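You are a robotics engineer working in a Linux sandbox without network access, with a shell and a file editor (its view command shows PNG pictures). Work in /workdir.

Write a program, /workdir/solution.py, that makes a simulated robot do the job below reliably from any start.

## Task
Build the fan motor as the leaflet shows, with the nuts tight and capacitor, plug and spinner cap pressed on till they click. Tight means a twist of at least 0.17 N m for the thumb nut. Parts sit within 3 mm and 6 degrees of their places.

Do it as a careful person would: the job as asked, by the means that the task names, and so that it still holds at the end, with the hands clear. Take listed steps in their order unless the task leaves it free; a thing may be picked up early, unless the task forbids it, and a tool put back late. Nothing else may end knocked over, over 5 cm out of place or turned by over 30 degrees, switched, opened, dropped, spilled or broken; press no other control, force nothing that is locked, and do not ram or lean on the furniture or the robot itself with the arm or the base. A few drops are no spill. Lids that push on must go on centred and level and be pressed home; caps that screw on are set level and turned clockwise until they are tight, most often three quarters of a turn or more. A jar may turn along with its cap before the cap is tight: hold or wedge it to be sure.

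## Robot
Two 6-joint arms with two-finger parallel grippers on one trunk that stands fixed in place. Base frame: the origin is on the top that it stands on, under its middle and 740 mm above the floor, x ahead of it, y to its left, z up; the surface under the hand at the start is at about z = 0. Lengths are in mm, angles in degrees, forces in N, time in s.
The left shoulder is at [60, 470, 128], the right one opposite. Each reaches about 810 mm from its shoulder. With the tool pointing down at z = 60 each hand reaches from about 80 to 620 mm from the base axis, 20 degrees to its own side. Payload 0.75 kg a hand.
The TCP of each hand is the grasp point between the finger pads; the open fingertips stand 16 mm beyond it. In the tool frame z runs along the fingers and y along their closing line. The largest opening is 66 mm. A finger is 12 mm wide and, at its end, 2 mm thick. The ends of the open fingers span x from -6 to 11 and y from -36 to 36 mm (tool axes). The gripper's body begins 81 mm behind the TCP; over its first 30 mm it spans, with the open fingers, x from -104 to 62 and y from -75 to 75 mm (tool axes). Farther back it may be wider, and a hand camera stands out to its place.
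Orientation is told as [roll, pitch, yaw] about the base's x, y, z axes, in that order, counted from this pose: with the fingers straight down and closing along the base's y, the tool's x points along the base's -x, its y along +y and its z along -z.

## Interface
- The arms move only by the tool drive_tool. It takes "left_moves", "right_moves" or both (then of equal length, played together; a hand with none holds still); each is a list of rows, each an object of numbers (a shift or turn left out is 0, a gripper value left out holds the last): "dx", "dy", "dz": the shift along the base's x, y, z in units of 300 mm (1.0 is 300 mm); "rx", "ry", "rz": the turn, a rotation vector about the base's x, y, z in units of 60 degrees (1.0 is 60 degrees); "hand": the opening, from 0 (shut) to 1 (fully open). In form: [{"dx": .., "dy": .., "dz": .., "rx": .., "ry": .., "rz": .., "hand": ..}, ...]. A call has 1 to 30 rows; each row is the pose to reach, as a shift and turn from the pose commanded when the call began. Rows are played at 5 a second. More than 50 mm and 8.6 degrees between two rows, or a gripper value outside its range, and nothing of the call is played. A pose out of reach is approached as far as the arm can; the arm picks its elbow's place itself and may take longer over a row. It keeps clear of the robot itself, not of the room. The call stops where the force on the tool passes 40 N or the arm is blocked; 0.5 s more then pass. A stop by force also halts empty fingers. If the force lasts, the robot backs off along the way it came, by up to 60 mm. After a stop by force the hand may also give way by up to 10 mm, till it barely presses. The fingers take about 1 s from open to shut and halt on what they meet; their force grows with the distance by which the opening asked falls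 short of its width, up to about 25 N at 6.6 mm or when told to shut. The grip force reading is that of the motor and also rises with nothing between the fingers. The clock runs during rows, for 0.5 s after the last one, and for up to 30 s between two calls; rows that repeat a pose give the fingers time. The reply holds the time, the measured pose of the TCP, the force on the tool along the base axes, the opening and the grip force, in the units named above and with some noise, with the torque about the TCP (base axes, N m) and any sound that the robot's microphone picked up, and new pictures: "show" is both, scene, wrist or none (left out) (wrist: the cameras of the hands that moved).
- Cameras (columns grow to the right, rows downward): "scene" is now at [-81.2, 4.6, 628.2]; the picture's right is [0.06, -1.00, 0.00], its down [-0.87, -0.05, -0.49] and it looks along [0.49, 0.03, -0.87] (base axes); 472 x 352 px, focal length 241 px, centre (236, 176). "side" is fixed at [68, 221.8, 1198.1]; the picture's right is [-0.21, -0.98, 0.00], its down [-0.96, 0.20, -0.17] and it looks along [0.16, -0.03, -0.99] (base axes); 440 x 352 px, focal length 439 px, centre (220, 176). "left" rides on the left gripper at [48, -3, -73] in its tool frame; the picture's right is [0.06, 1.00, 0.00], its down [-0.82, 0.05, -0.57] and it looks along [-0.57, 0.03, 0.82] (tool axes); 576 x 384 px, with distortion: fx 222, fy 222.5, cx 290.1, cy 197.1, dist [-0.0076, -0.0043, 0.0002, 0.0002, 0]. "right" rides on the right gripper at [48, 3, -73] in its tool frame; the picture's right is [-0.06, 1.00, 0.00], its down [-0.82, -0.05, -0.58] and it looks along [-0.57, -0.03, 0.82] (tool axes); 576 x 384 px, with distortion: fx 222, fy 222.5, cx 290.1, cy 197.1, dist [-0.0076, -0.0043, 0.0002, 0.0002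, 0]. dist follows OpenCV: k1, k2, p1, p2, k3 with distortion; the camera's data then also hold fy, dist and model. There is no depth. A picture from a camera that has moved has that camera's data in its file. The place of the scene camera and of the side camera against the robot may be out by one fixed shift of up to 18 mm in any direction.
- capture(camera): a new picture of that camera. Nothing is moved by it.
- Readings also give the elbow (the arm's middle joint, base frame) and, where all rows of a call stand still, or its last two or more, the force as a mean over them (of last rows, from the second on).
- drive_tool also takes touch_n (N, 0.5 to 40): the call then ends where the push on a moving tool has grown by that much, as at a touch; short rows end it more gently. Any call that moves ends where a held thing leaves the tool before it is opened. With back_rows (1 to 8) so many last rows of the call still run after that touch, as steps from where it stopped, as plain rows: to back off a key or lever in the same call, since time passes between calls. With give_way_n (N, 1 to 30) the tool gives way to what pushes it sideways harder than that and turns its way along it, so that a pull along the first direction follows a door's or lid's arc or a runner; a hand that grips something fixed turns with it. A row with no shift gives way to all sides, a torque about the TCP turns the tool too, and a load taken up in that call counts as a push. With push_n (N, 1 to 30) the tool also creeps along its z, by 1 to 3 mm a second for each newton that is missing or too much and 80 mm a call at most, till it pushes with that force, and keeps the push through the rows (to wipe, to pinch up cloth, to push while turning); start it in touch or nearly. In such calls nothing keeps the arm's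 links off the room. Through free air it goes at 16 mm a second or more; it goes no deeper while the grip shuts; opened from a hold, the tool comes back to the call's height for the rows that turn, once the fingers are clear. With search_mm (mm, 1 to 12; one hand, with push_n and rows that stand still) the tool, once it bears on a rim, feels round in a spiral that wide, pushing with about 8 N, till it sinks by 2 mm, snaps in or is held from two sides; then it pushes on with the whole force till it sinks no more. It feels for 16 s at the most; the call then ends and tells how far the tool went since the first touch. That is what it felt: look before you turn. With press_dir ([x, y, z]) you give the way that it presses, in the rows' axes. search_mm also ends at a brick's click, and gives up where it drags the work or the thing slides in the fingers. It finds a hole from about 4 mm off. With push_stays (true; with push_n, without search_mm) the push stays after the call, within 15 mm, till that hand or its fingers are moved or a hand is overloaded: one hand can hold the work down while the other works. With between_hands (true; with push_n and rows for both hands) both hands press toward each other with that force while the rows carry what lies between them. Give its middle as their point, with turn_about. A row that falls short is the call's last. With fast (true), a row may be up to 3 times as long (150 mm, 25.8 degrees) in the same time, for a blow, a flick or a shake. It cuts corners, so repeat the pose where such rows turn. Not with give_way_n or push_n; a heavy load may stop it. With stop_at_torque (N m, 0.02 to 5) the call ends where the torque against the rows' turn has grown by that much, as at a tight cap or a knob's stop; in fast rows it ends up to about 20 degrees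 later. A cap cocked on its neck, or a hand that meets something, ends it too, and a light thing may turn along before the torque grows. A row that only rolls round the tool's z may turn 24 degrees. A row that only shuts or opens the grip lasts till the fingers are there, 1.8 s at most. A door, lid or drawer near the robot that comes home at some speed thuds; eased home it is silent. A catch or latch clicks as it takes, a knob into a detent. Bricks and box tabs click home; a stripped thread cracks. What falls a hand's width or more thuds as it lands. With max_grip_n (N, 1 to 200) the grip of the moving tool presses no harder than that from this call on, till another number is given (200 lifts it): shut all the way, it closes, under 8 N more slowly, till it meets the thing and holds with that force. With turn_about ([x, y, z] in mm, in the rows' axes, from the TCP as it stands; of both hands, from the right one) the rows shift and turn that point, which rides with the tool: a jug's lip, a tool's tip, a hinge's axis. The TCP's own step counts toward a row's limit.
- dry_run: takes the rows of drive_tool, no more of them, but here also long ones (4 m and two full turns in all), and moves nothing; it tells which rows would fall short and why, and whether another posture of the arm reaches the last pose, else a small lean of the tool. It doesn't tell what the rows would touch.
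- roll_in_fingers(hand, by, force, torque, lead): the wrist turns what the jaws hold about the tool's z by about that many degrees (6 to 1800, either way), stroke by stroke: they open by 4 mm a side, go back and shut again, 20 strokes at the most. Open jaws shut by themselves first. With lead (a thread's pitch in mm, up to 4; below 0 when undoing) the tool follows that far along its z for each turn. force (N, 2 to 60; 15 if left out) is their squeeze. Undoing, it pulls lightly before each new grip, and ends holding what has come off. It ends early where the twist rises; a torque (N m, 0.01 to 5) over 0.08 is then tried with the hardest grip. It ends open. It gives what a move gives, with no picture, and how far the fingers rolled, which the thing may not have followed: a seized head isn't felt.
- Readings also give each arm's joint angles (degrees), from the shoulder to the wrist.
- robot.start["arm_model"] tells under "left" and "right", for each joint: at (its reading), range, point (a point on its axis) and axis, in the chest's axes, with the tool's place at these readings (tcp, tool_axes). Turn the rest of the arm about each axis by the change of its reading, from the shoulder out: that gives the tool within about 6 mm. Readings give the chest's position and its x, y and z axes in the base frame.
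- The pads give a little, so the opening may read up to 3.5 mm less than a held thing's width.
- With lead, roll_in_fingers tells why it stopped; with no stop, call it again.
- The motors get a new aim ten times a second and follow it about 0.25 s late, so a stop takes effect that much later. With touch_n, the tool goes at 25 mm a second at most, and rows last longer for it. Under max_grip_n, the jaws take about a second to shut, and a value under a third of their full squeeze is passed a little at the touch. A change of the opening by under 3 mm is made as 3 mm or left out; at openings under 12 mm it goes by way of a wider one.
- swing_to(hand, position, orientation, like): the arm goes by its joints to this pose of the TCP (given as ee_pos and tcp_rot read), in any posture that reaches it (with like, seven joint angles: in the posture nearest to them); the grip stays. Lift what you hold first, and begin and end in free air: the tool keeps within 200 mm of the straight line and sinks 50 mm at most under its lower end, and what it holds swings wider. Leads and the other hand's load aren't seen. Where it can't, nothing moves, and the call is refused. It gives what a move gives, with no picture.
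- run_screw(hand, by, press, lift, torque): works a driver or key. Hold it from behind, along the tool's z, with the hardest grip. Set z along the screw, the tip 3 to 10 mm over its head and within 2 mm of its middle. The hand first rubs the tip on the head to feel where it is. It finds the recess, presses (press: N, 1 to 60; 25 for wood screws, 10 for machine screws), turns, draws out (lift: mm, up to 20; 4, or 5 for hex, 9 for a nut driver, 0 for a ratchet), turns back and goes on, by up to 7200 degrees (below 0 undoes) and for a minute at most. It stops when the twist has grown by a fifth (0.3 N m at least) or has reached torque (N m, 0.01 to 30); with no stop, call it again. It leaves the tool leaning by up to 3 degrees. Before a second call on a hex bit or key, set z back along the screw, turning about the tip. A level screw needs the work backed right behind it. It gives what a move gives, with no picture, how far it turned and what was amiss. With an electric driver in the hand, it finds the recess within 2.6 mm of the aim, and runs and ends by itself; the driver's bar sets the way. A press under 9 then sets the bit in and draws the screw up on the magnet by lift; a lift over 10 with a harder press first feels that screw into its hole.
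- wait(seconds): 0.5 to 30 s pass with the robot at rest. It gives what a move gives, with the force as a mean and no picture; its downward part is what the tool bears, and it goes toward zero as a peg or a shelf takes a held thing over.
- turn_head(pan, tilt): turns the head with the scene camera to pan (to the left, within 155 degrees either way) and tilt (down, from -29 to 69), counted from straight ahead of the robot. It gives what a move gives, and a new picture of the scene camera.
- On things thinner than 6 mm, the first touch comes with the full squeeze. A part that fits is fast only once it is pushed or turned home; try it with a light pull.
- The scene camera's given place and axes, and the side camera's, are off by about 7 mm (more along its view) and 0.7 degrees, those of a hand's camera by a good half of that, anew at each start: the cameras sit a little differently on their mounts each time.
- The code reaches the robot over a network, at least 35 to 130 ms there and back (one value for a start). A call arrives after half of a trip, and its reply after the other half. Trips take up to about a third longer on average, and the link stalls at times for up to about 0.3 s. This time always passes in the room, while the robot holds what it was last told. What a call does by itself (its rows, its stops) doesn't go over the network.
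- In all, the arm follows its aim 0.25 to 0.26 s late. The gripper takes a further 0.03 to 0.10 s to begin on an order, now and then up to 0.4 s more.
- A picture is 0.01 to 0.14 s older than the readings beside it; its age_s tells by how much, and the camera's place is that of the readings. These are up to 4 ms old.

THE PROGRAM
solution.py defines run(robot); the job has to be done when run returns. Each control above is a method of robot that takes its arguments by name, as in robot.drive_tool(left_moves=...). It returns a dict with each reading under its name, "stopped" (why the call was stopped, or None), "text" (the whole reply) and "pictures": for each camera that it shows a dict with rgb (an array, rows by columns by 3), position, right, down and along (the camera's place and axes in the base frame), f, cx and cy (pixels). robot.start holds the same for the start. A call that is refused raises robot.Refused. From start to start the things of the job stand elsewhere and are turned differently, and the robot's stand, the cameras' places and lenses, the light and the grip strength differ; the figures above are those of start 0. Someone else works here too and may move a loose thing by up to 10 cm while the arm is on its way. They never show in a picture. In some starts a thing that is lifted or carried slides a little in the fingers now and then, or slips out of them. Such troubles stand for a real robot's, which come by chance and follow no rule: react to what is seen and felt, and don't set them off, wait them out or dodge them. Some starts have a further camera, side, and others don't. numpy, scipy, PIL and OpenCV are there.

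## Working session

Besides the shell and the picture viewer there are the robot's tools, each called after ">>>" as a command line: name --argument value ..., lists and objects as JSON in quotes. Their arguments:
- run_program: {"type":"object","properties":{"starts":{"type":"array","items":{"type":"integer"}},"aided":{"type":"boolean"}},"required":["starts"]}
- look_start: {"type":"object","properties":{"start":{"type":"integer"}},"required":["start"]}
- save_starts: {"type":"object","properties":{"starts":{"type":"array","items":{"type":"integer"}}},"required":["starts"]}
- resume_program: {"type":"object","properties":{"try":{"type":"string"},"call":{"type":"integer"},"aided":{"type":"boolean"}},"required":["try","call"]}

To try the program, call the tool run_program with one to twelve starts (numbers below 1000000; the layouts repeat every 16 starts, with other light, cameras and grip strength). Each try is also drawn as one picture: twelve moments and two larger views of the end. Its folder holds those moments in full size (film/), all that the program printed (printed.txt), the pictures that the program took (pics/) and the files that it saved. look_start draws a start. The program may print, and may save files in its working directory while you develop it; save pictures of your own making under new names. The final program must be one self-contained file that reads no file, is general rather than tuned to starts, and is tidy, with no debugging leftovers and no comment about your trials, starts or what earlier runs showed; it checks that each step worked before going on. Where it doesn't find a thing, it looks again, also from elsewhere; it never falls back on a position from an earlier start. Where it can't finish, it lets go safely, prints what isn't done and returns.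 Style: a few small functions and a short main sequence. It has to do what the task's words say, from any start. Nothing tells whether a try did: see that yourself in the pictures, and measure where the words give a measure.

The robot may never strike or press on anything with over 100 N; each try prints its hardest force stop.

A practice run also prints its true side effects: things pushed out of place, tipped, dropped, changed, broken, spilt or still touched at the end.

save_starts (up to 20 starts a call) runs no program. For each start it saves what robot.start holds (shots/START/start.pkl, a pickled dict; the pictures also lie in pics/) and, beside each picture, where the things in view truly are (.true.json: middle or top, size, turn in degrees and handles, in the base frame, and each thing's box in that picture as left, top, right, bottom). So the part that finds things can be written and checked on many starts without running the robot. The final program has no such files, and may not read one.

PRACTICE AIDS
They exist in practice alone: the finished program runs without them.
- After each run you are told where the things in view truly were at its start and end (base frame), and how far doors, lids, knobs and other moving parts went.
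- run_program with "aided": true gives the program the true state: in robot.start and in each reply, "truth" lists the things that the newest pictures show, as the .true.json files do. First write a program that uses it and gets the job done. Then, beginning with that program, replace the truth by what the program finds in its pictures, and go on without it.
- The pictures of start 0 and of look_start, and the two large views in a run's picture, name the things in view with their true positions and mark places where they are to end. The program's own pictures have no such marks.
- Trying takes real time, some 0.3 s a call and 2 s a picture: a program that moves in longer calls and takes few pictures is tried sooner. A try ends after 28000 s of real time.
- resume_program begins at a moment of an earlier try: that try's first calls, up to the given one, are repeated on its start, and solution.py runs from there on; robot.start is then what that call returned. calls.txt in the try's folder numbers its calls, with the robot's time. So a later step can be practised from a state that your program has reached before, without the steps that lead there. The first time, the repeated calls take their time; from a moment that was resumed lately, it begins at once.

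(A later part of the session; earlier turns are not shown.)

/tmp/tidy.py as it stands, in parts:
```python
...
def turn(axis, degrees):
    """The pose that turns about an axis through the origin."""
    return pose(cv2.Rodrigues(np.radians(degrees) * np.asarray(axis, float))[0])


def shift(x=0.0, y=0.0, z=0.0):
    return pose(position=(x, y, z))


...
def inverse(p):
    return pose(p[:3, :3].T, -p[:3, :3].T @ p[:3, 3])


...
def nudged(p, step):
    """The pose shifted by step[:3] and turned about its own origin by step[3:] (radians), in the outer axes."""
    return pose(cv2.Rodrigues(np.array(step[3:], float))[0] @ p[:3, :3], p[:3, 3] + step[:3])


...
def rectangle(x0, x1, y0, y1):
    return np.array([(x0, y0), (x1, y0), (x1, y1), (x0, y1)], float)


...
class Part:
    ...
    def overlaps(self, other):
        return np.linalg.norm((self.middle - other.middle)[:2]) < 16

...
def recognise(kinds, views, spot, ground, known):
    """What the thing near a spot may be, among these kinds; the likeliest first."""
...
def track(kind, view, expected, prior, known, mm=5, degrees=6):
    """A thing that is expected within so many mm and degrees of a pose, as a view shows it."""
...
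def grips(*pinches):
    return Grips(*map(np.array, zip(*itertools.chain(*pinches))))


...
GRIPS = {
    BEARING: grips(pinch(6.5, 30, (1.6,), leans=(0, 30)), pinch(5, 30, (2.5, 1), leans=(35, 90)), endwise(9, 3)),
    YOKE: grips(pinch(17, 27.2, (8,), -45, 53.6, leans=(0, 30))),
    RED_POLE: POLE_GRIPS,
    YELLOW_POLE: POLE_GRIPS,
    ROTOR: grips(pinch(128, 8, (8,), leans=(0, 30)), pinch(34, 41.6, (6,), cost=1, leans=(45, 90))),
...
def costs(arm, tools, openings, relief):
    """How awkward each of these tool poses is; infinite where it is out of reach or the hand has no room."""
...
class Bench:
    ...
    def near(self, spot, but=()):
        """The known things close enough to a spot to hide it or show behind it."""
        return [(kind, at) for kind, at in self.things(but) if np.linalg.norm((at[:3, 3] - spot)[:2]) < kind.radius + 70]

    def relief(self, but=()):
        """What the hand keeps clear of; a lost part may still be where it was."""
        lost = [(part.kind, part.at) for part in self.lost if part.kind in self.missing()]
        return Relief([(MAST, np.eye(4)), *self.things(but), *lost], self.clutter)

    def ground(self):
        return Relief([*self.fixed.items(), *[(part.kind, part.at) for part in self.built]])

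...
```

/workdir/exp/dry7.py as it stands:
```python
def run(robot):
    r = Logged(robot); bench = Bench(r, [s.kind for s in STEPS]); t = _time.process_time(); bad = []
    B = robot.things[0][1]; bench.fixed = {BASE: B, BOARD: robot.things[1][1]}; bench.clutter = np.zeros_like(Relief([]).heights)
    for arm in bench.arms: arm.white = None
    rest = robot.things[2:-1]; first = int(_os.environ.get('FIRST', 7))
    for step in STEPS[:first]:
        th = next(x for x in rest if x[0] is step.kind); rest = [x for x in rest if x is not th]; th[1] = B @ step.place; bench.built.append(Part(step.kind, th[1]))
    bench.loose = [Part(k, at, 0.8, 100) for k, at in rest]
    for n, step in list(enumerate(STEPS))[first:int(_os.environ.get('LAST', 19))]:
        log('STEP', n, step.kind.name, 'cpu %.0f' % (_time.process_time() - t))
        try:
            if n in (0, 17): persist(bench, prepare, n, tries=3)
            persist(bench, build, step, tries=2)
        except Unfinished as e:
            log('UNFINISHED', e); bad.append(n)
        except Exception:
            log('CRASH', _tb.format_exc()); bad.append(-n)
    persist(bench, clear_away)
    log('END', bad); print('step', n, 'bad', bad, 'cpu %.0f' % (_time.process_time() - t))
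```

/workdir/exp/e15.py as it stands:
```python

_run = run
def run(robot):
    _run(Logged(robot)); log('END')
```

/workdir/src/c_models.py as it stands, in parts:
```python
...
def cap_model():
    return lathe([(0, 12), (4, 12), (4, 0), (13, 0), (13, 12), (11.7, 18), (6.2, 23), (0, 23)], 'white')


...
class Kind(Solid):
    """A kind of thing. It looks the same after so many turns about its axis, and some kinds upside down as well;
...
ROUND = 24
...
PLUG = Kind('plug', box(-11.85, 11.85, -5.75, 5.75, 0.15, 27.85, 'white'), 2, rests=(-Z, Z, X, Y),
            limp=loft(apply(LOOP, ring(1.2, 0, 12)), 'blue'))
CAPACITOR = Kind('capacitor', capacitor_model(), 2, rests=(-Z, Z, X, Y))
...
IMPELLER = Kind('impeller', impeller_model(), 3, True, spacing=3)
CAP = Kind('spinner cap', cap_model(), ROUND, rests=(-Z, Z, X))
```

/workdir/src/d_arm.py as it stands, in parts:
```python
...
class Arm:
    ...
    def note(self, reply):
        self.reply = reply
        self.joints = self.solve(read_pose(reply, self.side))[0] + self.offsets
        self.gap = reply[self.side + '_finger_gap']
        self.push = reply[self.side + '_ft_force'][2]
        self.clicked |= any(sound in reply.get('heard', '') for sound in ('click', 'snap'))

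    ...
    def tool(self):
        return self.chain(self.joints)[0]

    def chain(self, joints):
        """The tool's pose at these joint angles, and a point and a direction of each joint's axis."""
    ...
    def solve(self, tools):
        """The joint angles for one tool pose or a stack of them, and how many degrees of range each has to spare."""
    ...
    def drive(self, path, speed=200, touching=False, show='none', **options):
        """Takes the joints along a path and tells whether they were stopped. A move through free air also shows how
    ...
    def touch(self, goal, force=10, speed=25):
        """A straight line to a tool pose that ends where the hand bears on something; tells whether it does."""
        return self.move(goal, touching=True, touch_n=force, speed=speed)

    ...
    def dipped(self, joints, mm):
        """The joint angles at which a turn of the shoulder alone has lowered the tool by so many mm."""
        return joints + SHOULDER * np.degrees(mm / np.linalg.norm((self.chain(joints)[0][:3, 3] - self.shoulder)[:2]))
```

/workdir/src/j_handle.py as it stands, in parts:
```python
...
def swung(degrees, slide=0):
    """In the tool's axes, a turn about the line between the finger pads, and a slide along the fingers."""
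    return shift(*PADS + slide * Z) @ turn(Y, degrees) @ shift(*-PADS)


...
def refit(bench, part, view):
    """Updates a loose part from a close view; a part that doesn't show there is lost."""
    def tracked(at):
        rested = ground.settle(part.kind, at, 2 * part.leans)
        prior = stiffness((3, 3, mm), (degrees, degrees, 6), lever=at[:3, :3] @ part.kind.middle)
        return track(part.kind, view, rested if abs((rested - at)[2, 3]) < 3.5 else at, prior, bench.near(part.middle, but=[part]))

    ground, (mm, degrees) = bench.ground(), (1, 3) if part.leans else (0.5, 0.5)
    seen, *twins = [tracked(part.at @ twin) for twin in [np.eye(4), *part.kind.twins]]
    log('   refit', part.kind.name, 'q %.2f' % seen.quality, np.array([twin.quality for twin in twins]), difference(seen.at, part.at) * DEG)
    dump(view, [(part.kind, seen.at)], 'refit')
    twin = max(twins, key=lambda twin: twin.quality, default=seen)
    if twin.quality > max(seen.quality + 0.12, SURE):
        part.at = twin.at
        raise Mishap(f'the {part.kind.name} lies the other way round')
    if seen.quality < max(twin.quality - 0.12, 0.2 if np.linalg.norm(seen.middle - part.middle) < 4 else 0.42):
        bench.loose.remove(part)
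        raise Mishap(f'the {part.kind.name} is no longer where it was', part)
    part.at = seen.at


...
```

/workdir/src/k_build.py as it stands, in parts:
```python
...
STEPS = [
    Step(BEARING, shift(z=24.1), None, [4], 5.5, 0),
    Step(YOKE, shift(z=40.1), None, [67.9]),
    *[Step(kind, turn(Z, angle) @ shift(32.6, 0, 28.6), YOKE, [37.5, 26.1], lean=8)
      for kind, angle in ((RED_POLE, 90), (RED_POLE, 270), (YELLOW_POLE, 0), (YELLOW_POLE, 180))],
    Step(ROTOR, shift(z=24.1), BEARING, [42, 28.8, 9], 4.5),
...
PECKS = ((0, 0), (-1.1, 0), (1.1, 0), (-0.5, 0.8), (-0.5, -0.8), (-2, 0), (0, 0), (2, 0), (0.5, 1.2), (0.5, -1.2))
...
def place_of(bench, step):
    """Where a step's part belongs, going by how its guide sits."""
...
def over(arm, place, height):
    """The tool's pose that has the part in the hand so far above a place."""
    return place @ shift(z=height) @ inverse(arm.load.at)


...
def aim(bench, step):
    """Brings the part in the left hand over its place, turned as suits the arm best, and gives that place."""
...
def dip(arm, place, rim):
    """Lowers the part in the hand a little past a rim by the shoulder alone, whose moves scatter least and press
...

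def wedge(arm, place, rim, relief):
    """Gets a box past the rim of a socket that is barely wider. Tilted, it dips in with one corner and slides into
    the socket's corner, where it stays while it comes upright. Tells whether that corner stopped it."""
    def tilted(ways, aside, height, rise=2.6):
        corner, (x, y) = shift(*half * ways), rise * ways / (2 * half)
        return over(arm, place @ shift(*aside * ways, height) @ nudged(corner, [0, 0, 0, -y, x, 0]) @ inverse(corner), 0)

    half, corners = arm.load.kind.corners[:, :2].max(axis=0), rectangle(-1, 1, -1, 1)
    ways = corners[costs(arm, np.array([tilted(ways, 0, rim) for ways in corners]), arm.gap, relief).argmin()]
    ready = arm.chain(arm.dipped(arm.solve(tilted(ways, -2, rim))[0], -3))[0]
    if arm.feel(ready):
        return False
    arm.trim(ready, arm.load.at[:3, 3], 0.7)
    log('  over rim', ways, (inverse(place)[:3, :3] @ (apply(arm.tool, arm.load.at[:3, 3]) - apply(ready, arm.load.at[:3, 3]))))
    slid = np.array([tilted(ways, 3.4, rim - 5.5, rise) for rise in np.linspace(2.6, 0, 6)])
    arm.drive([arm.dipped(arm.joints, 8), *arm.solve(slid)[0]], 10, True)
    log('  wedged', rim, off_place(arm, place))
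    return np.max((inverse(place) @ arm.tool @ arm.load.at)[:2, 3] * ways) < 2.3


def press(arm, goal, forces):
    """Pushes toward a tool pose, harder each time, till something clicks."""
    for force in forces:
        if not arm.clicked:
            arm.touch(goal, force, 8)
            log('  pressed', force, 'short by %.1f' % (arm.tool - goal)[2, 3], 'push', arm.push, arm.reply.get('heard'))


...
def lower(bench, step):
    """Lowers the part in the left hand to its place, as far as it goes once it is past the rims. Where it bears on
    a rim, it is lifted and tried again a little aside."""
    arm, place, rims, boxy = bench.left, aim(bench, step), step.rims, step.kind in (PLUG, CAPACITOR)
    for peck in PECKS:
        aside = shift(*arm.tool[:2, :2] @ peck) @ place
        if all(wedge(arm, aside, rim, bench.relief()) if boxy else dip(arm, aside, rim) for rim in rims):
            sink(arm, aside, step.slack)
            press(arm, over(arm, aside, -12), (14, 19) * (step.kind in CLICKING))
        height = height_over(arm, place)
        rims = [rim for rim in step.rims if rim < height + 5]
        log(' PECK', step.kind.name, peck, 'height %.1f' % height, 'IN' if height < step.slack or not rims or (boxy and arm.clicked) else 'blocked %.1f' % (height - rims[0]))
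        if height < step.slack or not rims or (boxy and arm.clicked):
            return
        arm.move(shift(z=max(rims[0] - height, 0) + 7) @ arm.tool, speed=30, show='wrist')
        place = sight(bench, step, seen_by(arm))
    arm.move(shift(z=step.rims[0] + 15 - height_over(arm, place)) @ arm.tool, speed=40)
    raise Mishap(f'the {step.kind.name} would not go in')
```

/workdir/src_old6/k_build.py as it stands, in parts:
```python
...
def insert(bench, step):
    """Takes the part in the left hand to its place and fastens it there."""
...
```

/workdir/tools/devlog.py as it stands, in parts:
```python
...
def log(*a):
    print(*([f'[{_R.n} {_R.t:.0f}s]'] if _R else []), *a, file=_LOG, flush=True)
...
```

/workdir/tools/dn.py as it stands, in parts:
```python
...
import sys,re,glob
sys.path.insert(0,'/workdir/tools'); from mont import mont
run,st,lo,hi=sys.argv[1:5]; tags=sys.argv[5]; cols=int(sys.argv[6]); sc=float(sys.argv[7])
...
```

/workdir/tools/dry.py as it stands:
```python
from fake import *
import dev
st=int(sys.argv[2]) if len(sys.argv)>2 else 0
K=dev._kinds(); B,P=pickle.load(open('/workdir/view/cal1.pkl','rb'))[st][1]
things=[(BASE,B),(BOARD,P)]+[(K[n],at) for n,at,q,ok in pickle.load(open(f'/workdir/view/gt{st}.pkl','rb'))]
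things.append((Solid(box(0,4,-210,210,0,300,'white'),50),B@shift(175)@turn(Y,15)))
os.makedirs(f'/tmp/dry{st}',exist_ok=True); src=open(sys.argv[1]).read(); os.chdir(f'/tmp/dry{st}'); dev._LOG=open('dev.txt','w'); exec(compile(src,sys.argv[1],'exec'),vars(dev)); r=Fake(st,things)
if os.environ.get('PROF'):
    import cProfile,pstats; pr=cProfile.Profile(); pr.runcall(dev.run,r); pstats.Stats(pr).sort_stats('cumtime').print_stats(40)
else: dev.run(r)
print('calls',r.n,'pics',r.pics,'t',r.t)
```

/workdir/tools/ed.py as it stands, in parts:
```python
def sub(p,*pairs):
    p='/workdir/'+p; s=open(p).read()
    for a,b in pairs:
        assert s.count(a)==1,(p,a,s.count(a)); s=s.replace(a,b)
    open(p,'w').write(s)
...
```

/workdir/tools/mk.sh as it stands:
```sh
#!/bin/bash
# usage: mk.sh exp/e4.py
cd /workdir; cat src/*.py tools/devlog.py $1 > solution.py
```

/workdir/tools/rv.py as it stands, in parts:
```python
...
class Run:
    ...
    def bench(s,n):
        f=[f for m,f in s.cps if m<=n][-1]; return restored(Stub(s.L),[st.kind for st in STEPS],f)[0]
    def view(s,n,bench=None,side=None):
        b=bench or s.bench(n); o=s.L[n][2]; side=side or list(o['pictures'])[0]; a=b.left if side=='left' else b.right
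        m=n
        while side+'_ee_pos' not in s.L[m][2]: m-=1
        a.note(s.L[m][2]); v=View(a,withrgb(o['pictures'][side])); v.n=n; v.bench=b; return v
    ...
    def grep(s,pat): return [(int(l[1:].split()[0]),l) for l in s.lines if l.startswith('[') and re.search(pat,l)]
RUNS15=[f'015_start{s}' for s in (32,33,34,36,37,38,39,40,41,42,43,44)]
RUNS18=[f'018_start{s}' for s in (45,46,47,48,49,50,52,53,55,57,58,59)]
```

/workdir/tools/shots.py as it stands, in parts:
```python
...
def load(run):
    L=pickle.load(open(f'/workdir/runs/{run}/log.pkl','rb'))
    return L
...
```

```bash
cd /workdir; cat tools/ed.py; cp -r src src_old12; cat > /tmp/e1.py <<'EOF'
import sys; sys.path.insert(0,'/workdir/tools')
from ed import *
sub('src/k_build.py','''def wedge(arm, place, rim, relief):
    """Gets a box past the rim of a socket that is barely wider. Tilted, it dips in with one corner and slides into
    the socket's corner, where it stays while it comes upright. Tells whether that corner stopped it."""
    def tilted(ways, aside, height, rise=2.6):
        corner, (x, y) = shift(*half * ways), rise * ways / (2 * half)
        return over(arm, place @ shift(*aside * ways, height) @ nudged(corner, [0, 0, 0, -y, x, 0]) @ inverse(corner), 0)

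    half, corners = arm.load.kind.corners[:, :2].max(axis=0), rectangle(-1, 1, -1, 1)
    ways = corners[costs(arm, np.array([tilted(ways, 0, rim) for ways in corners]), arm.gap, relief).argmin()]
    ready = arm.chain(arm.dipped(arm.solve(tilted(ways, -2, rim))[0], -3))[0]
''','''def wedge(arm, place, rim, depth, relief):
    """Gets a box past the rim of a socket that is barely wider. Tilted, it dips in with one corner and slides into
    the socket's corner, where it stays while it comes upright. Tells whether that corner stopped it."""
    def tilted(rise, aside, height, share=1):
        corner, (x, y) = shift(*half * np.sign(rise)), share * rise / (2 * half)
        return over(arm, place @ shift(*aside * np.sign(rise), height) @ nudged(corner, [0, 0, 0, -y, x, 0]) @ inverse(corner), 0)

    half, rises = arm.load.kind.corners[:, :2].max(axis=0), np.concatenate([rectangle(-2.6, 2.6, -y, y) for y in (1.3, 1.9, 2.6)])
    rise = rises[np.argmin(costs(arm, np.array([tilted(rise, 0, rim) for rise in rises]), arm.gap, relief) - 2 * np.abs(rises[:, 1]))]
    ready = arm.chain(arm.dipped(arm.solve(tilted(rise, -2, rim))[0], -3))[0]
''')
sub('src/k_build.py',"log('  over rim', ways,","log('  over rim', rise,")
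sub('src/k_build.py','''    slid = np.array([tilted(ways, 3.4, rim - 5.5, rise) for rise in np.linspace(2.6, 0, 6)])
    arm.drive([arm.dipped(arm.joints, 8), *arm.solve(slid)[0]], 10, True)
''','''    slid = np.array([tilted(rise, 3.4, rim - depth, share) for share in np.linspace(1, 0, 6)])
    arm.drive([arm.dipped(arm.joints, depth + 2.5), *arm.solve(slid)[0]], 10, True)
''')
sub('src/k_build.py',"[:2, 3] * ways) < 2.3","[:2, 3] * np.sign(rise)) < 2.3")
sub('src/k_build.py','''    """Pushes toward a tool pose, harder each time, till something clicks."""
    for force in forces:
        if not arm.clicked:
            arm.touch(goal, force, 8)
            log('  pressed', force, 'short by %.1f' % (arm.tool - goal)[2, 3], 'push', arm.push, arm.reply.get('heard'))
''','''    """Pushes toward a tool pose, harder each time, till something has clicked."""
    for force in forces:
        arm.touch(goal, force, 8)
        log('  pressed', force, 'short by %.1f' % (arm.tool - goal)[2, 3], 'push', arm.push, arm.reply.get('heard'))
        if arm.clicked:
            return
''')
sub('src/k_build.py','''    arm, place, rims, boxy = bench.left, aim(bench, step), step.rims, step.kind in (PLUG, CAPACITOR)
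    for peck in PECKS:
        aside = shift(*arm.tool[:2, :2] @ peck) @ place
        if all(wedge(arm, aside, rim, bench.relief()) if boxy else dip(arm, aside, rim) for rim in rims):
''','''    arm, place, rims, boxy = bench.left, aim(bench, step), step.rims, step.kind in BOXES
    for number, peck in enumerate(PECKS):
        aside, depth = shift(*arm.tool[:2, :2] @ peck) @ place, 5.5 + min(number, 3)
        if all(wedge(arm, aside, rim, depth, bench.relief()) if boxy else dip(arm, aside, rim) for rim in rims):
''')
sub('src/c_models.py',"CAP = Kind('spinner cap', cap_model(), ROUND, rests=(-Z, Z, X))\n","CAP = Kind('spinner cap', cap_model(), ROUND, rests=(-Z, Z, X))\nBOXES = PLUG, CAPACITOR\n")
sub('src/j_handle.py','''        return track(part.kind, view, rested if abs((rested - at)[2, 3]) < 3.5 else at, prior, bench.near(part.middle, but=[part]))

    ground, (mm, degrees) = bench.ground(), (1, 3) if part.leans else (0.5, 0.5)
    seen, *twins = [tracked(part.at @ twin) for twin in [np.eye(4), *part.kind.twins]]
''','''        return track(part.kind, view, rested if abs((rested - at)[2, 3]) < 3.5 else at, prior, known)

    ground, known, (mm, degrees) = bench.ground(), bench.near(part.middle, but=[part]), (1, 3) if part.leans else (0.5, 0.5)
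    seen, *twins = [tracked(part.at @ twin) for twin in [np.eye(4), *part.kind.twins]]
    if part.kind in BOXES:
        twins += [other for other in recognise([part.kind], [view], part.middle * [1, 1, 0], ground, known)[:1]
                  if not other.leans and other.overlaps(seen) and abs(other.at[:3, 2] @ seen.at[:3, 2]) < 0.7]
''')
sub('src/j_handle.py','''    """Updates a loose part from a close view; a part that doesn't show there is lost."""''','''    """Updates a loose part from a close view; a part that doesn't show there is lost. A box may have toppled."""''')
sub('src/j_handle.py',"lies the other way round","lies another way round")
EOF
python3 /tmp/e1.py; cat > /tmp/wd.py <<'EOF'
import sys; sys.path.insert(0,'/workdir/tools')
from rv import *
for run in ('021_start94','020_start78','021_start98','021_start96','021_start95'):
    R=Run(run); n=[m for m,f in R.cps if f.endswith('s15.z')][0]; b=R.bench(n); b.lost=[]; arm=b.left; arm.shunned=[]
    b.loose=[p for p in b.loose if p.kind is not CAPACITOR]
    m=[n for n,l in R.grep('PECK capacitor')][0]; m=[k for k,l in R.grep('hold capacitor') if k<m][-1]; arm.note(R.L[m][2]); relief=b.relief()
    place=place_of(b,STEPS[15]); grips=GRIPS[CAPACITOR]; half=CAPACITOR.corners[:,:2].max(axis=0)
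    print(run,arm.joints.round(),arm.tool[:3,0].round(2))
    rises=np.concatenate([rectangle(-2.6, 2.6, -y, y) for y in (1.3, 1.9, 2.6)])
    for g in np.flatnonzero((grips.leans<=8)&(grips.costs<.35)):
      for sw in (-3,0,3):
        hold=grips.holds[g]@swung(sw); row=[]
        c0=costs(arm,(place@hold)[None],grips.widths[g]+7,relief)[0]
        if c0>12: continue
        T=[]
        for rise in rises:
            corner,(x,y)=shift(*half*np.sign(rise)),rise/(2*half)
            T.append(place@shift(0,0,8.5)@nudged(corner,[0,0,0,-y,x,0])@inverse(corner)@hold)
        c=costs(arm,np.array(T),grips.widths[g],relief); k=np.argmin(c-2*np.abs(rises[:,1]))
        print('  z %s cost %.1f el %.0f |'%(hold[:2,2].round(2),c0,arm.solve(place@hold)[0][2]),c.round(1),rises[k],'el %.0f'%arm.solve(T[k])[0][2])
R=Run('021_start95'); b=R.bench(1352); b.lost=[]; p=[p for p in b.loose if p.kind is CAPACITOR][0]; v=R.view(1369,b)
t=inverse(shift())@R.view(1369,b).tool; yaw=np.degrees(np.arctan2(t[1,1],t[0,1]))
p.at=shift(266,36,11.85)@turn(Z,yaw)
try: refit(b,p,v)
except Mishap as m: print(m,p.at.round(2))
EOF
python3 /tmp/wd.py
```

```text
def sub(p,*pairs):
    p='/workdir/'+p; s=open(p).read()
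    for a,b in pairs:
        assert s.count(a)==1,(p,a,s.count(a)); s=s.replace(a,b)
    open(p,'w').write(s)
def cut(p,a,b,new):
    p='/workdir/'+p; s=open(p).read(); assert s.count(a)==1,(p,a,s.count(a)); i=s.index(a); j=s.index(b,i+1) if b else len(s)
    open(p,'w').write(s[:i]+new+s[j:])
021_start94 [ 57.  52.  37.   1.  92. -34.] [0.01 1.   0.  ]
  z [-0.   -0.05] cost 1.1 el 47 | [0.4 inf inf inf 1.3 inf inf inf inf inf inf inf] [-2.6 -1.9] el 34
  z [0. 0.] cost 0.5 el 40 | [inf inf 5.9 5.9 inf inf inf inf inf inf inf inf] [-2.6  1.3] el 54
020_start78 [ 57.  47.  45.  -0.  85. 147.] [-0.   -1.    0.04]
  z [-0.   -0.05] cost 5.6 el 46 | [0.9 inf inf inf 1.8 inf inf inf inf inf inf inf] [-2.6 -1.9] el 33
  z [0. 0.] cost 1.5 el 40 | [ inf  inf 21.3 21.3  inf  inf 40.3  inf  inf  inf  inf  inf] [-2.6  1.3] el 54
021_start98 [ 68.  42.  54.  -3.  89. -21.] [-0.02  0.99  0.12]
  z [-0.    0.08] cost 0.3 el 60 | [ 0.2  0.2  0.7  0.7  0.2  0.6  1.3  1.3  0.3  inf 24.9 24.9] [-2.6 -2.6] el 43
  z [0.   0.13] cost 0.0 el 55 | [0.2 1.  0.4 0.4 0.4 inf 0.7 0.7 inf inf 5.3 1.3] [-2.6  2.6] el 71
  z [0.   0.18] cost 0.0 el 50 | [0.7 inf 0.2 0.2 inf inf 0.4 0.4 inf inf 1.3 0.7] [-2.6  2.6] el 67
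  z [-0.   -0.05] cost 5.2 el 70 | [0.2 0.4 inf inf 0.2 0.2 inf inf 0.2 0.2 inf inf] [ 2.6 -2.6] el 50
  z [0. 0.] cost 1.1 el 66 | [ 0.2  0.2  5.9 20.9  0.2  0.2  inf 24.9  0.2  0.2  inf  inf] [ 2.6 -2.6] el 45
  z [0.   0.05] cost 0.5 el 62 | [ 0.2  0.2  1.3  1.3  0.2  0.2  5.9 20.9  0.2  inf  inf  inf] [-2.6 -2.6] el 46
021_start96 [ 59.  33.  71.  -1.  77. -31.] [-0.    1.    0.02]
  z [-0.    0.08] cost 0.5 el 69 | [ 0.2  0.2  0.7  0.7  0.2  0.2  1.3  1.3  0.3  0.2  inf 24.9] [ 2.6 -2.6] el 50
  z [0.   0.13] cost 0.0 el 65 | [0.2 0.2 0.7 0.7 0.3 0.2 0.7 0.7 0.3 0.8 5.3 5.3] [-2.6 -2.6] el 53
  z [0.   0.18] cost 0.1 el 61 | [0.3 0.3 0.2 0.2 0.3 0.8 0.4 0.4 0.4 inf 1.3 1.3] [-2.6 -2.6] el 48
  z [-0.   -0.05] cost 5.1 el 77 | [0.4 0.4 inf inf 0.2 0.2 inf inf 0.2 0.2 inf inf] [ 2.6 -2.6] el 60
  z [0. 0.] cost 0.5 el 74 | [0.2 0.2 5.9 5.9 0.2 0.2 inf inf 0.2 0.2 inf inf] [ 2.6 -2.6] el 56
  z [0.   0.05] cost 0.5 el 70 | [0.2 0.2 1.3 1.3 0.2 0.2 5.9 5.9 0.2 0.2 inf inf] [ 2.6 -2.6] el 52
021_start95 [ 60.  32.  76. -16.  98. 152.] [ 0.02 -0.87 -0.5 ]
  z [-0.    0.08] cost 1.0 el 97 | [ 0.7  0.6  1.7  1.7  0.7  0.6  5.8  5.7  0.7  0.7 21.4 21.3] [ 2.6 -2.6] el 85
  z [0.   0.13] cost 0.5 el 95 | [0.7 0.6 1.1 1.1 0.7 0.7 1.7 1.1 0.7 0.7 5.8 5.7] [ 2.6 -2.6] el 83
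  z [0.   0.18] cost 0.5 el 93 | [0.7 0.7 0.6 0.6 0.7 0.7 1.1 1.1 0.7 0.7 1.1 1.1] [ 2.6 -2.6] el 81
  z [-0.   -0.05] cost 5.6 el 103 | [0.9 0.9 inf inf 0.6 0.6 inf inf 0.6 0.6 inf inf] [ 2.6 -2.6] el 91
  z [0. 0.] cost 1.6 el 101 | [ 0.6  0.6 21.4 21.3  0.6  0.6  inf  inf  0.7  0.6  inf  inf] [ 2.6 -2.6] el 89
  z [0.   0.05] cost 1.0 el 98 | [ 0.6  0.6  1.7  1.7  0.7  0.6 20.8 20.7  0.7  0.7  inf  inf] [ 2.6 -2.6] el 87
   refit capacitor q 0.70 [0.62 0.63] [-3.86 -1.52 -0.02  0.02 -0.01  0.81]Traceback (most recent call last):
  File "/tmp/e1.py", line 3, in <module>
    sub('src/k_build.py','''def wedge(arm, place, rim, relief):
    ~~~^^^^^^^^^^^^^^^^^^^^^^^^^^^^^^^^^^^^^^^^^^^^^^^^^^^^^^^^
        """Gets a box past the rim of a socket that is barely wider. Tilted, it dips in with one corner and slides into
        ^^^^^^^^^^^^^^^^^^^^^^^^^^^^^^^^^^^^^^^^^^^^^^^^^^^^^^^^^^^^^^^^^^^^^^^^^^^^^^^^^^^^^^^^^^^^^^^^^^^^^^^^^^^^^^^
    ...<17 lines>...
        ready = arm.chain(arm.dipped(arm.solve(tilted(rise, -2, rim))[0], -3))[0]
        ^^^^^^^^^^^^^^^^^^^^^^^^^^^^^^^^^^^^^^^^^^^^^^^^^^^^^^^^^^^^^^^^^^^^^^^^^
    ''')
    ^^^^
  File "/workdir/tools/ed.py", line 3, in sub
    for a,b in pairs:
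        ^^^
ValueError: too many values to unpack (expected 2)
```

```bash
cd /workdir; sed -i 's/^from ed import \*$/import ed\ndef sub(p,a,b): ed.sub(p,(a,b))/' /tmp/e1.py; python3 /tmp/e1.py && python3 /tmp/wd.py | tail -6; (FIRST=14 LAST=18 timeout 500 python3 tools/dry.py exp/dry7.py 0 2>&1 | grep -vE "hold |base share|trim" | tail -40 | cut -c1-170)
```

```text
  z [0.   0.05] cost 1.0 el 98 | [ 0.6  0.6  1.7  1.7  0.7  0.6 20.8 20.7  0.7  0.7  inf  inf] [ 2.6 -2.6] el 87
   refit capacitor q 0.70 [0.62 0.63 1.1 ] [-3.86 -1.52 -0.02  0.02 -0.01  0.81]
the capacitor lies another way round [[ -0.5    0.    -0.86 278.37]
 [  0.86   0.    -0.5   40.83]
 [ -0.    -1.    -0.    20.09]
 [  0.     0.     0.     1.  ]]
step 17 bad [17] cpu 61
calls 112 pics 32 t 266.9999999999999
```

```bash
cd /workdir; cat tools/dry.py | head -30; f=$(ls -t $(find /tmp /workdir -maxdepth 3 -name dev.txt -mmin -5) | head -1); echo $f; grep -E "STEP|PECK|over rim|wedged|pressed|MISHAP|Error" $f | cut -c1-150 | head -30
```

```text
from fake import *
import dev
st=int(sys.argv[2]) if len(sys.argv)>2 else 0
K=dev._kinds(); B,P=pickle.load(open('/workdir/view/cal1.pkl','rb'))[st][1]
things=[(BASE,B),(BOARD,P)]+[(K[n],at) for n,at,q,ok in pickle.load(open(f'/workdir/view/gt{st}.pkl','rb'))]
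things.append((Solid(box(0,4,-210,210,0,300,'white'),50),B@shift(175)@turn(Y,15)))
os.makedirs(f'/tmp/dry{st}',exist_ok=True); src=open(sys.argv[1]).read(); os.chdir(f'/tmp/dry{st}'); dev._LOG=open('dev.txt','w'); exec(compile(src,sys.argv[1],'exec'),vars(dev)); r=Fake(st,things)
if os.environ.get('PROF'):
    import cProfile,pstats; pr=cProfile.Profile(); pr.runcall(dev.run,r); pstats.Stats(pr).sort_stats('cumtime').print_stats(40)
else: dev.run(r)
print('calls',r.n,'pics',r.pics,'t',r.t)
/tmp/dry0/dev.txt
[0 0s] STEP 14 plug cpu 0
[27 66s]   over rim [-2.6  2.6] [-0.05 -0.    0.02]
[28 69s]   wedged 9 [-3.42  3.4   3.44  0.01  0.    0.  ] push -0.2
[28 69s]  PECK plug (0, 0) height 3.4 IN
[30 72s] STEP 15 capacitor cpu 17
[58 141s]   over rim [ 2.6 -2.6] [-0.04 -0.   -0.03]
[59 145s]   wedged 8.5 [ 3.35 -3.35  3.11  0.01  0.01  0.  ] push -0.2
[59 145s]  PECK capacitor (0, 0) height 3.1 IN
[61 148s] STEP 16 drive collar cpu 36
[88 215s]   over rim 49.4 [-0.02  0.31 52.54 -0.31 -0.3  -0.  ] push -0.2
[91 222s]  PECK drive collar (0, 0) height -6.3 IN
[93 225s] STEP 17 impeller cpu 54
[100 239s] MISHAP the fingers missed the impeller [391.15 540.7   17.28]
[110 261s] MISHAP the fingers missed the impeller [407.23 554.68  13.36]find: ‘/tmp/bash_tool_19bd6bc5-a024-4ded-9c51-5233aa934d22’: Permission denied
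```

```bash
cd /workdir; bash tools/mk.sh exp/e15.py; python3 -c "import ast;ast.parse(open('solution.py').read())"; python3 tools/tidy.py /tmp/tidy_test.py
```

```text
undefined set()
unused set()
2137 lines; longest 146 ; over 120: 68
```

>>> run_program --starts '[110,111,113]'

```text
start 110: the program ran to its end; ended at 2418 s after 1159 calls; force stops 0; side effects: none; picture: runs/022_start110/film.png
truly, at the start (base frame, mm): motor bearing middle [242.0, -313.0, 12.0], turned -45.0 degrees; stator yoke middle [181.0, 287.0, 13.0], turned -152.0 degrees; red wound pole middle [147.0, -104.0, 14.0], turned -169.0 degrees; yellow wound pole middle [522.0, -279.0, 26.0], turned -33.0 degrees; red wound pole middle [203.0, -36.0, 14.0], turned -64.0 degrees; yellow wound pole middle [402.0, -56.0, 38.0], turned 155.0 degrees; rotor middle [370.0, -376.0, 71.0], turned 93.0 degrees; motor bearing middle [255.0, 20.0, 5.0], turned -163.0 degrees; front end shield middle [486.0, 333.0, 19.0], turned 81.0 degrees; drive collar middle [392.0, -161.0, 17.0], turned -172.0 degrees; fan impeller middle [296.0, 492.0, 13.0], turned -6.0 degrees; thumb nut middle [203.0, -236.0, 8.0], turned 97.0 degrees; thumb nut middle [196.0, -175.0, 8.0], turned -93.0 degrees; thumb nut middle [182.0, 107.0, 8.0], turned 134.0 degrees; thumb nut middle [318.0, -58.0, 20.0], turned -156.0 degrees; fan capacitor middle [303.0, -170.0, 20.0], turned 95.0 degrees
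truly, at the end (base frame, mm): motor bearing middle [367.0, 80.0, 89.0], turned 135.0 degrees; stator yoke middle [368.0, 80.0, 53.0], turned -90.0 degrees; red wound pole middle [367.0, 113.0, 54.0], turned 90.0 degrees; yellow wound pole middle [335.0, 80.0, 54.0], turned 180.0 degrees; red wound pole middle [368.0, 47.0, 54.0], turned -90.0 degrees; yellow wound pole middle [400.0, 80.0, 54.0], turned 0.0 degrees; rotor middle [368.0, 80.0, 95.0], turned 123.0 degrees; motor bearing middle [368.0, 80.0, 29.0], turned -139.0 degrees; front end shield middle [368.0, 80.0, 85.0], turned 90.0 degrees; drive collar middle [392.0, -161.0, 17.0], turned -172.0 degrees; fan impeller middle [296.0, 492.0, 13.0], turned -6.0 degrees; thumb nut middle [203.0, -236.0, 8.0], turned 97.0 degrees; thumb nut middle [196.0, -175.0, 8.0], turned -93.0 degrees; thumb nut middle [410.0, 122.0, 104.0], turned 163.0 degrees; thumb nut middle [318.0, -58.0, 20.0], turned -156.0 degrees; fan capacitor middle [303.0, -170.0, 20.0], turned 173.0 degrees
Stopped, as the thumb nut does not sit fast in its place. Not fitted: thumb nut, thumb nut, thumb nut, thumb nut, plug, capacitor, drive collar, impeller, spinner cap

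start 111: the program ran to its end; ended at 2114 s after 996 calls; force stops 0; side effects: none; picture: runs/022_start111/film.png
truly, at the start (base frame, mm): motor bearing middle [52.0, 141.0, 5.0], turned 74.0 degrees; stator yoke middle [358.0, 409.0, 13.0], turned 113.0 degrees; red wound pole middle [462.0, 64.0, 14.0], turned -89.0 degrees; yellow wound pole middle [255.0, -235.0, 14.0], turned 65.0 degrees; red wound pole middle [311.0, -236.0, 26.0], turned -18.0 degrees; yellow wound pole middle [282.0, -123.0, 38.0], turned 65.0 degrees; rotor middle [481.0, -39.0, 71.0], turned 97.0 degrees; brass spacer middle [154.0, -21.0, 7.0], turned -170.0 degrees; motor bearing middle [580.0, -132.0, 5.0], turned 138.0 degrees; front end shield middle [106.0, 258.0, 19.0], turned -177.0 degrees; drive collar middle [245.0, 291.0, 15.0], turned 152.0 degrees; fan impeller middle [386.0, 619.0, 13.0], turned 114.0 degrees; thumb nut middle [205.0, 158.0, 8.0], turned 69.0 degrees; thumb nut middle [406.0, 231.0, 8.0], turned -171.0 degrees; thumb nut middle [214.0, 87.0, 20.0], turned -13.0 degrees; thumb nut middle [288.0, -1.0, 20.0], turned -163.0 degrees
truly, at the end (base frame, mm): motor bearing middle [318.0, 230.0, 29.0], turned 49.0 degrees; stator yoke middle [318.0, 231.0, 53.0], turned 90.0 degrees; red wound pole middle [318.0, 198.0, 54.0], turned -90.0 degrees; yellow wound pole middle [285.0, 231.0, 54.0], turned 180.0 degrees; red wound pole middle [318.0, 263.0, 54.0], turned 90.0 degrees; yellow wound pole middle [351.0, 231.0, 54.0], turned 0.0 degrees; rotor middle [318.0, 230.0, 95.0], turned -156.0 degrees; brass spacer middle [318.0, 230.0, 77.0], turned -166.0 degrees; motor bearing middle [318.0, 230.0, 89.0], turned -90.0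 degrees; front end shield middle [319.0, 229.0, 85.0], turned -90.0 degrees; drive collar middle [245.0, 291.0, 15.0], turned 152.0 degrees; fan impeller middle [386.0, 619.0, 13.0], turned 114.0 degrees; thumb nut middle [205.0, 158.0, 8.0], turned 69.0 degrees; thumb nut middle [406.0, 231.0, 8.0], turned -171.0 degrees; thumb nut middle [360.0, 272.0, 104.0], turned -40.0 degrees; thumb nut middle [288.0, -1.0, 20.0], turned -163.0 degrees
Stopped, as the thumb nut does not sit fast in its place. Not fitted: thumb nut, thumb nut, thumb nut, thumb nut, plug, capacitor, drive collar, impeller, spinner cap

start 113: the program ran to its end; ended at 1765 s after 840 calls; force stops 0; side effects: none; picture: runs/022_start113/film.png
truly, at the start (base frame, mm): motor bearing middle [453.0, 52.0, 5.0], turned -93.0 degrees; stator yoke middle [159.0, 297.0, 13.0], turned -92.0 degrees; red wound pole middle [313.0, -189.0, 38.0], turned -152.0 degrees; yellow wound pole middle [450.0, -309.0, 26.0], turned 37.0 degrees; red wound pole middle [240.0, -20.0, 38.0], turned 100.0 degrees; yellow wound pole middle [162.0, -23.0, 26.0], turned 40.0 degrees; rotor middle [280.0, -322.0, 71.0], turned 124.0 degrees; brass spacer middle [381.0, -109.0, 19.0], turned 175.0 degrees; motor bearing middle [407.0, 155.0, 10.0], turned -31.0 degrees; front end shield middle [401.0, 288.0, 19.0], turned 72.0 degrees; drive collar middle [332.0, 17.0, 5.0], turned -173.0 degrees; fan impeller middle [341.0, 508.0, 13.0], turned -12.0 degrees; thumb nut middle [463.0, -95.0, 8.0], turned 78.0 degrees; thumb nut middle [160.0, 125.0, 8.0], turned 56.0 degrees; thumb nut middle [186.0, -175.0, 8.0], turned -20.0 degrees; thumb nut middle [163.0, -247.0, 8.0], turned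 -37.0 degrees
truly, at the end (base frame, mm): motor bearing middle [318.0, 130.0, 29.0], turned -36.0 degrees; stator yoke middle [317.0, 131.0, 53.0], turned 0.0 degrees; red wound pole middle [317.0, 98.0, 54.0], turned -90.0 degrees; yellow wound pole middle [285.0, 131.0, 54.0], turned 180.0 degrees; red wound pole middle [317.0, 163.0, 54.0], turned 90.0 degrees; yellow wound pole middle [350.0, 131.0, 54.0], turned 0.0 degrees; rotor middle [318.0, 130.0, 95.0], turned 137.0 degrees; brass spacer middle [317.0, 131.0, 77.0], turned -133.0 degrees; motor bearing middle [318.0, 130.0, 89.0], turned -40.0 degrees; front end shield middle [318.0, 130.0, 85.0], turned 0.0 degrees; drive collar middle [332.0, 17.0, 5.0], turned -173.0 degrees; fan impeller middle [341.0, 508.0, 13.0], turned -12.0 degrees; thumb nut middle [463.0, -95.0, 8.0], turned 78.0 degrees; thumb nut middle [360.0, 172.0, 104.0], turned 62.0 degrees; thumb nut middle [186.0, -175.0, 8.0], turned -20.0 degrees; thumb nut middle [163.0, -247.0, 8.0], turned -37.0 degrees
Stopped, as the thumb nut does not sit fast in its place. Not fitted: thumb nut, thumb nut, thumb nut, thumb nut, plug, capacitor, drive collar, impeller, spinner cap
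```

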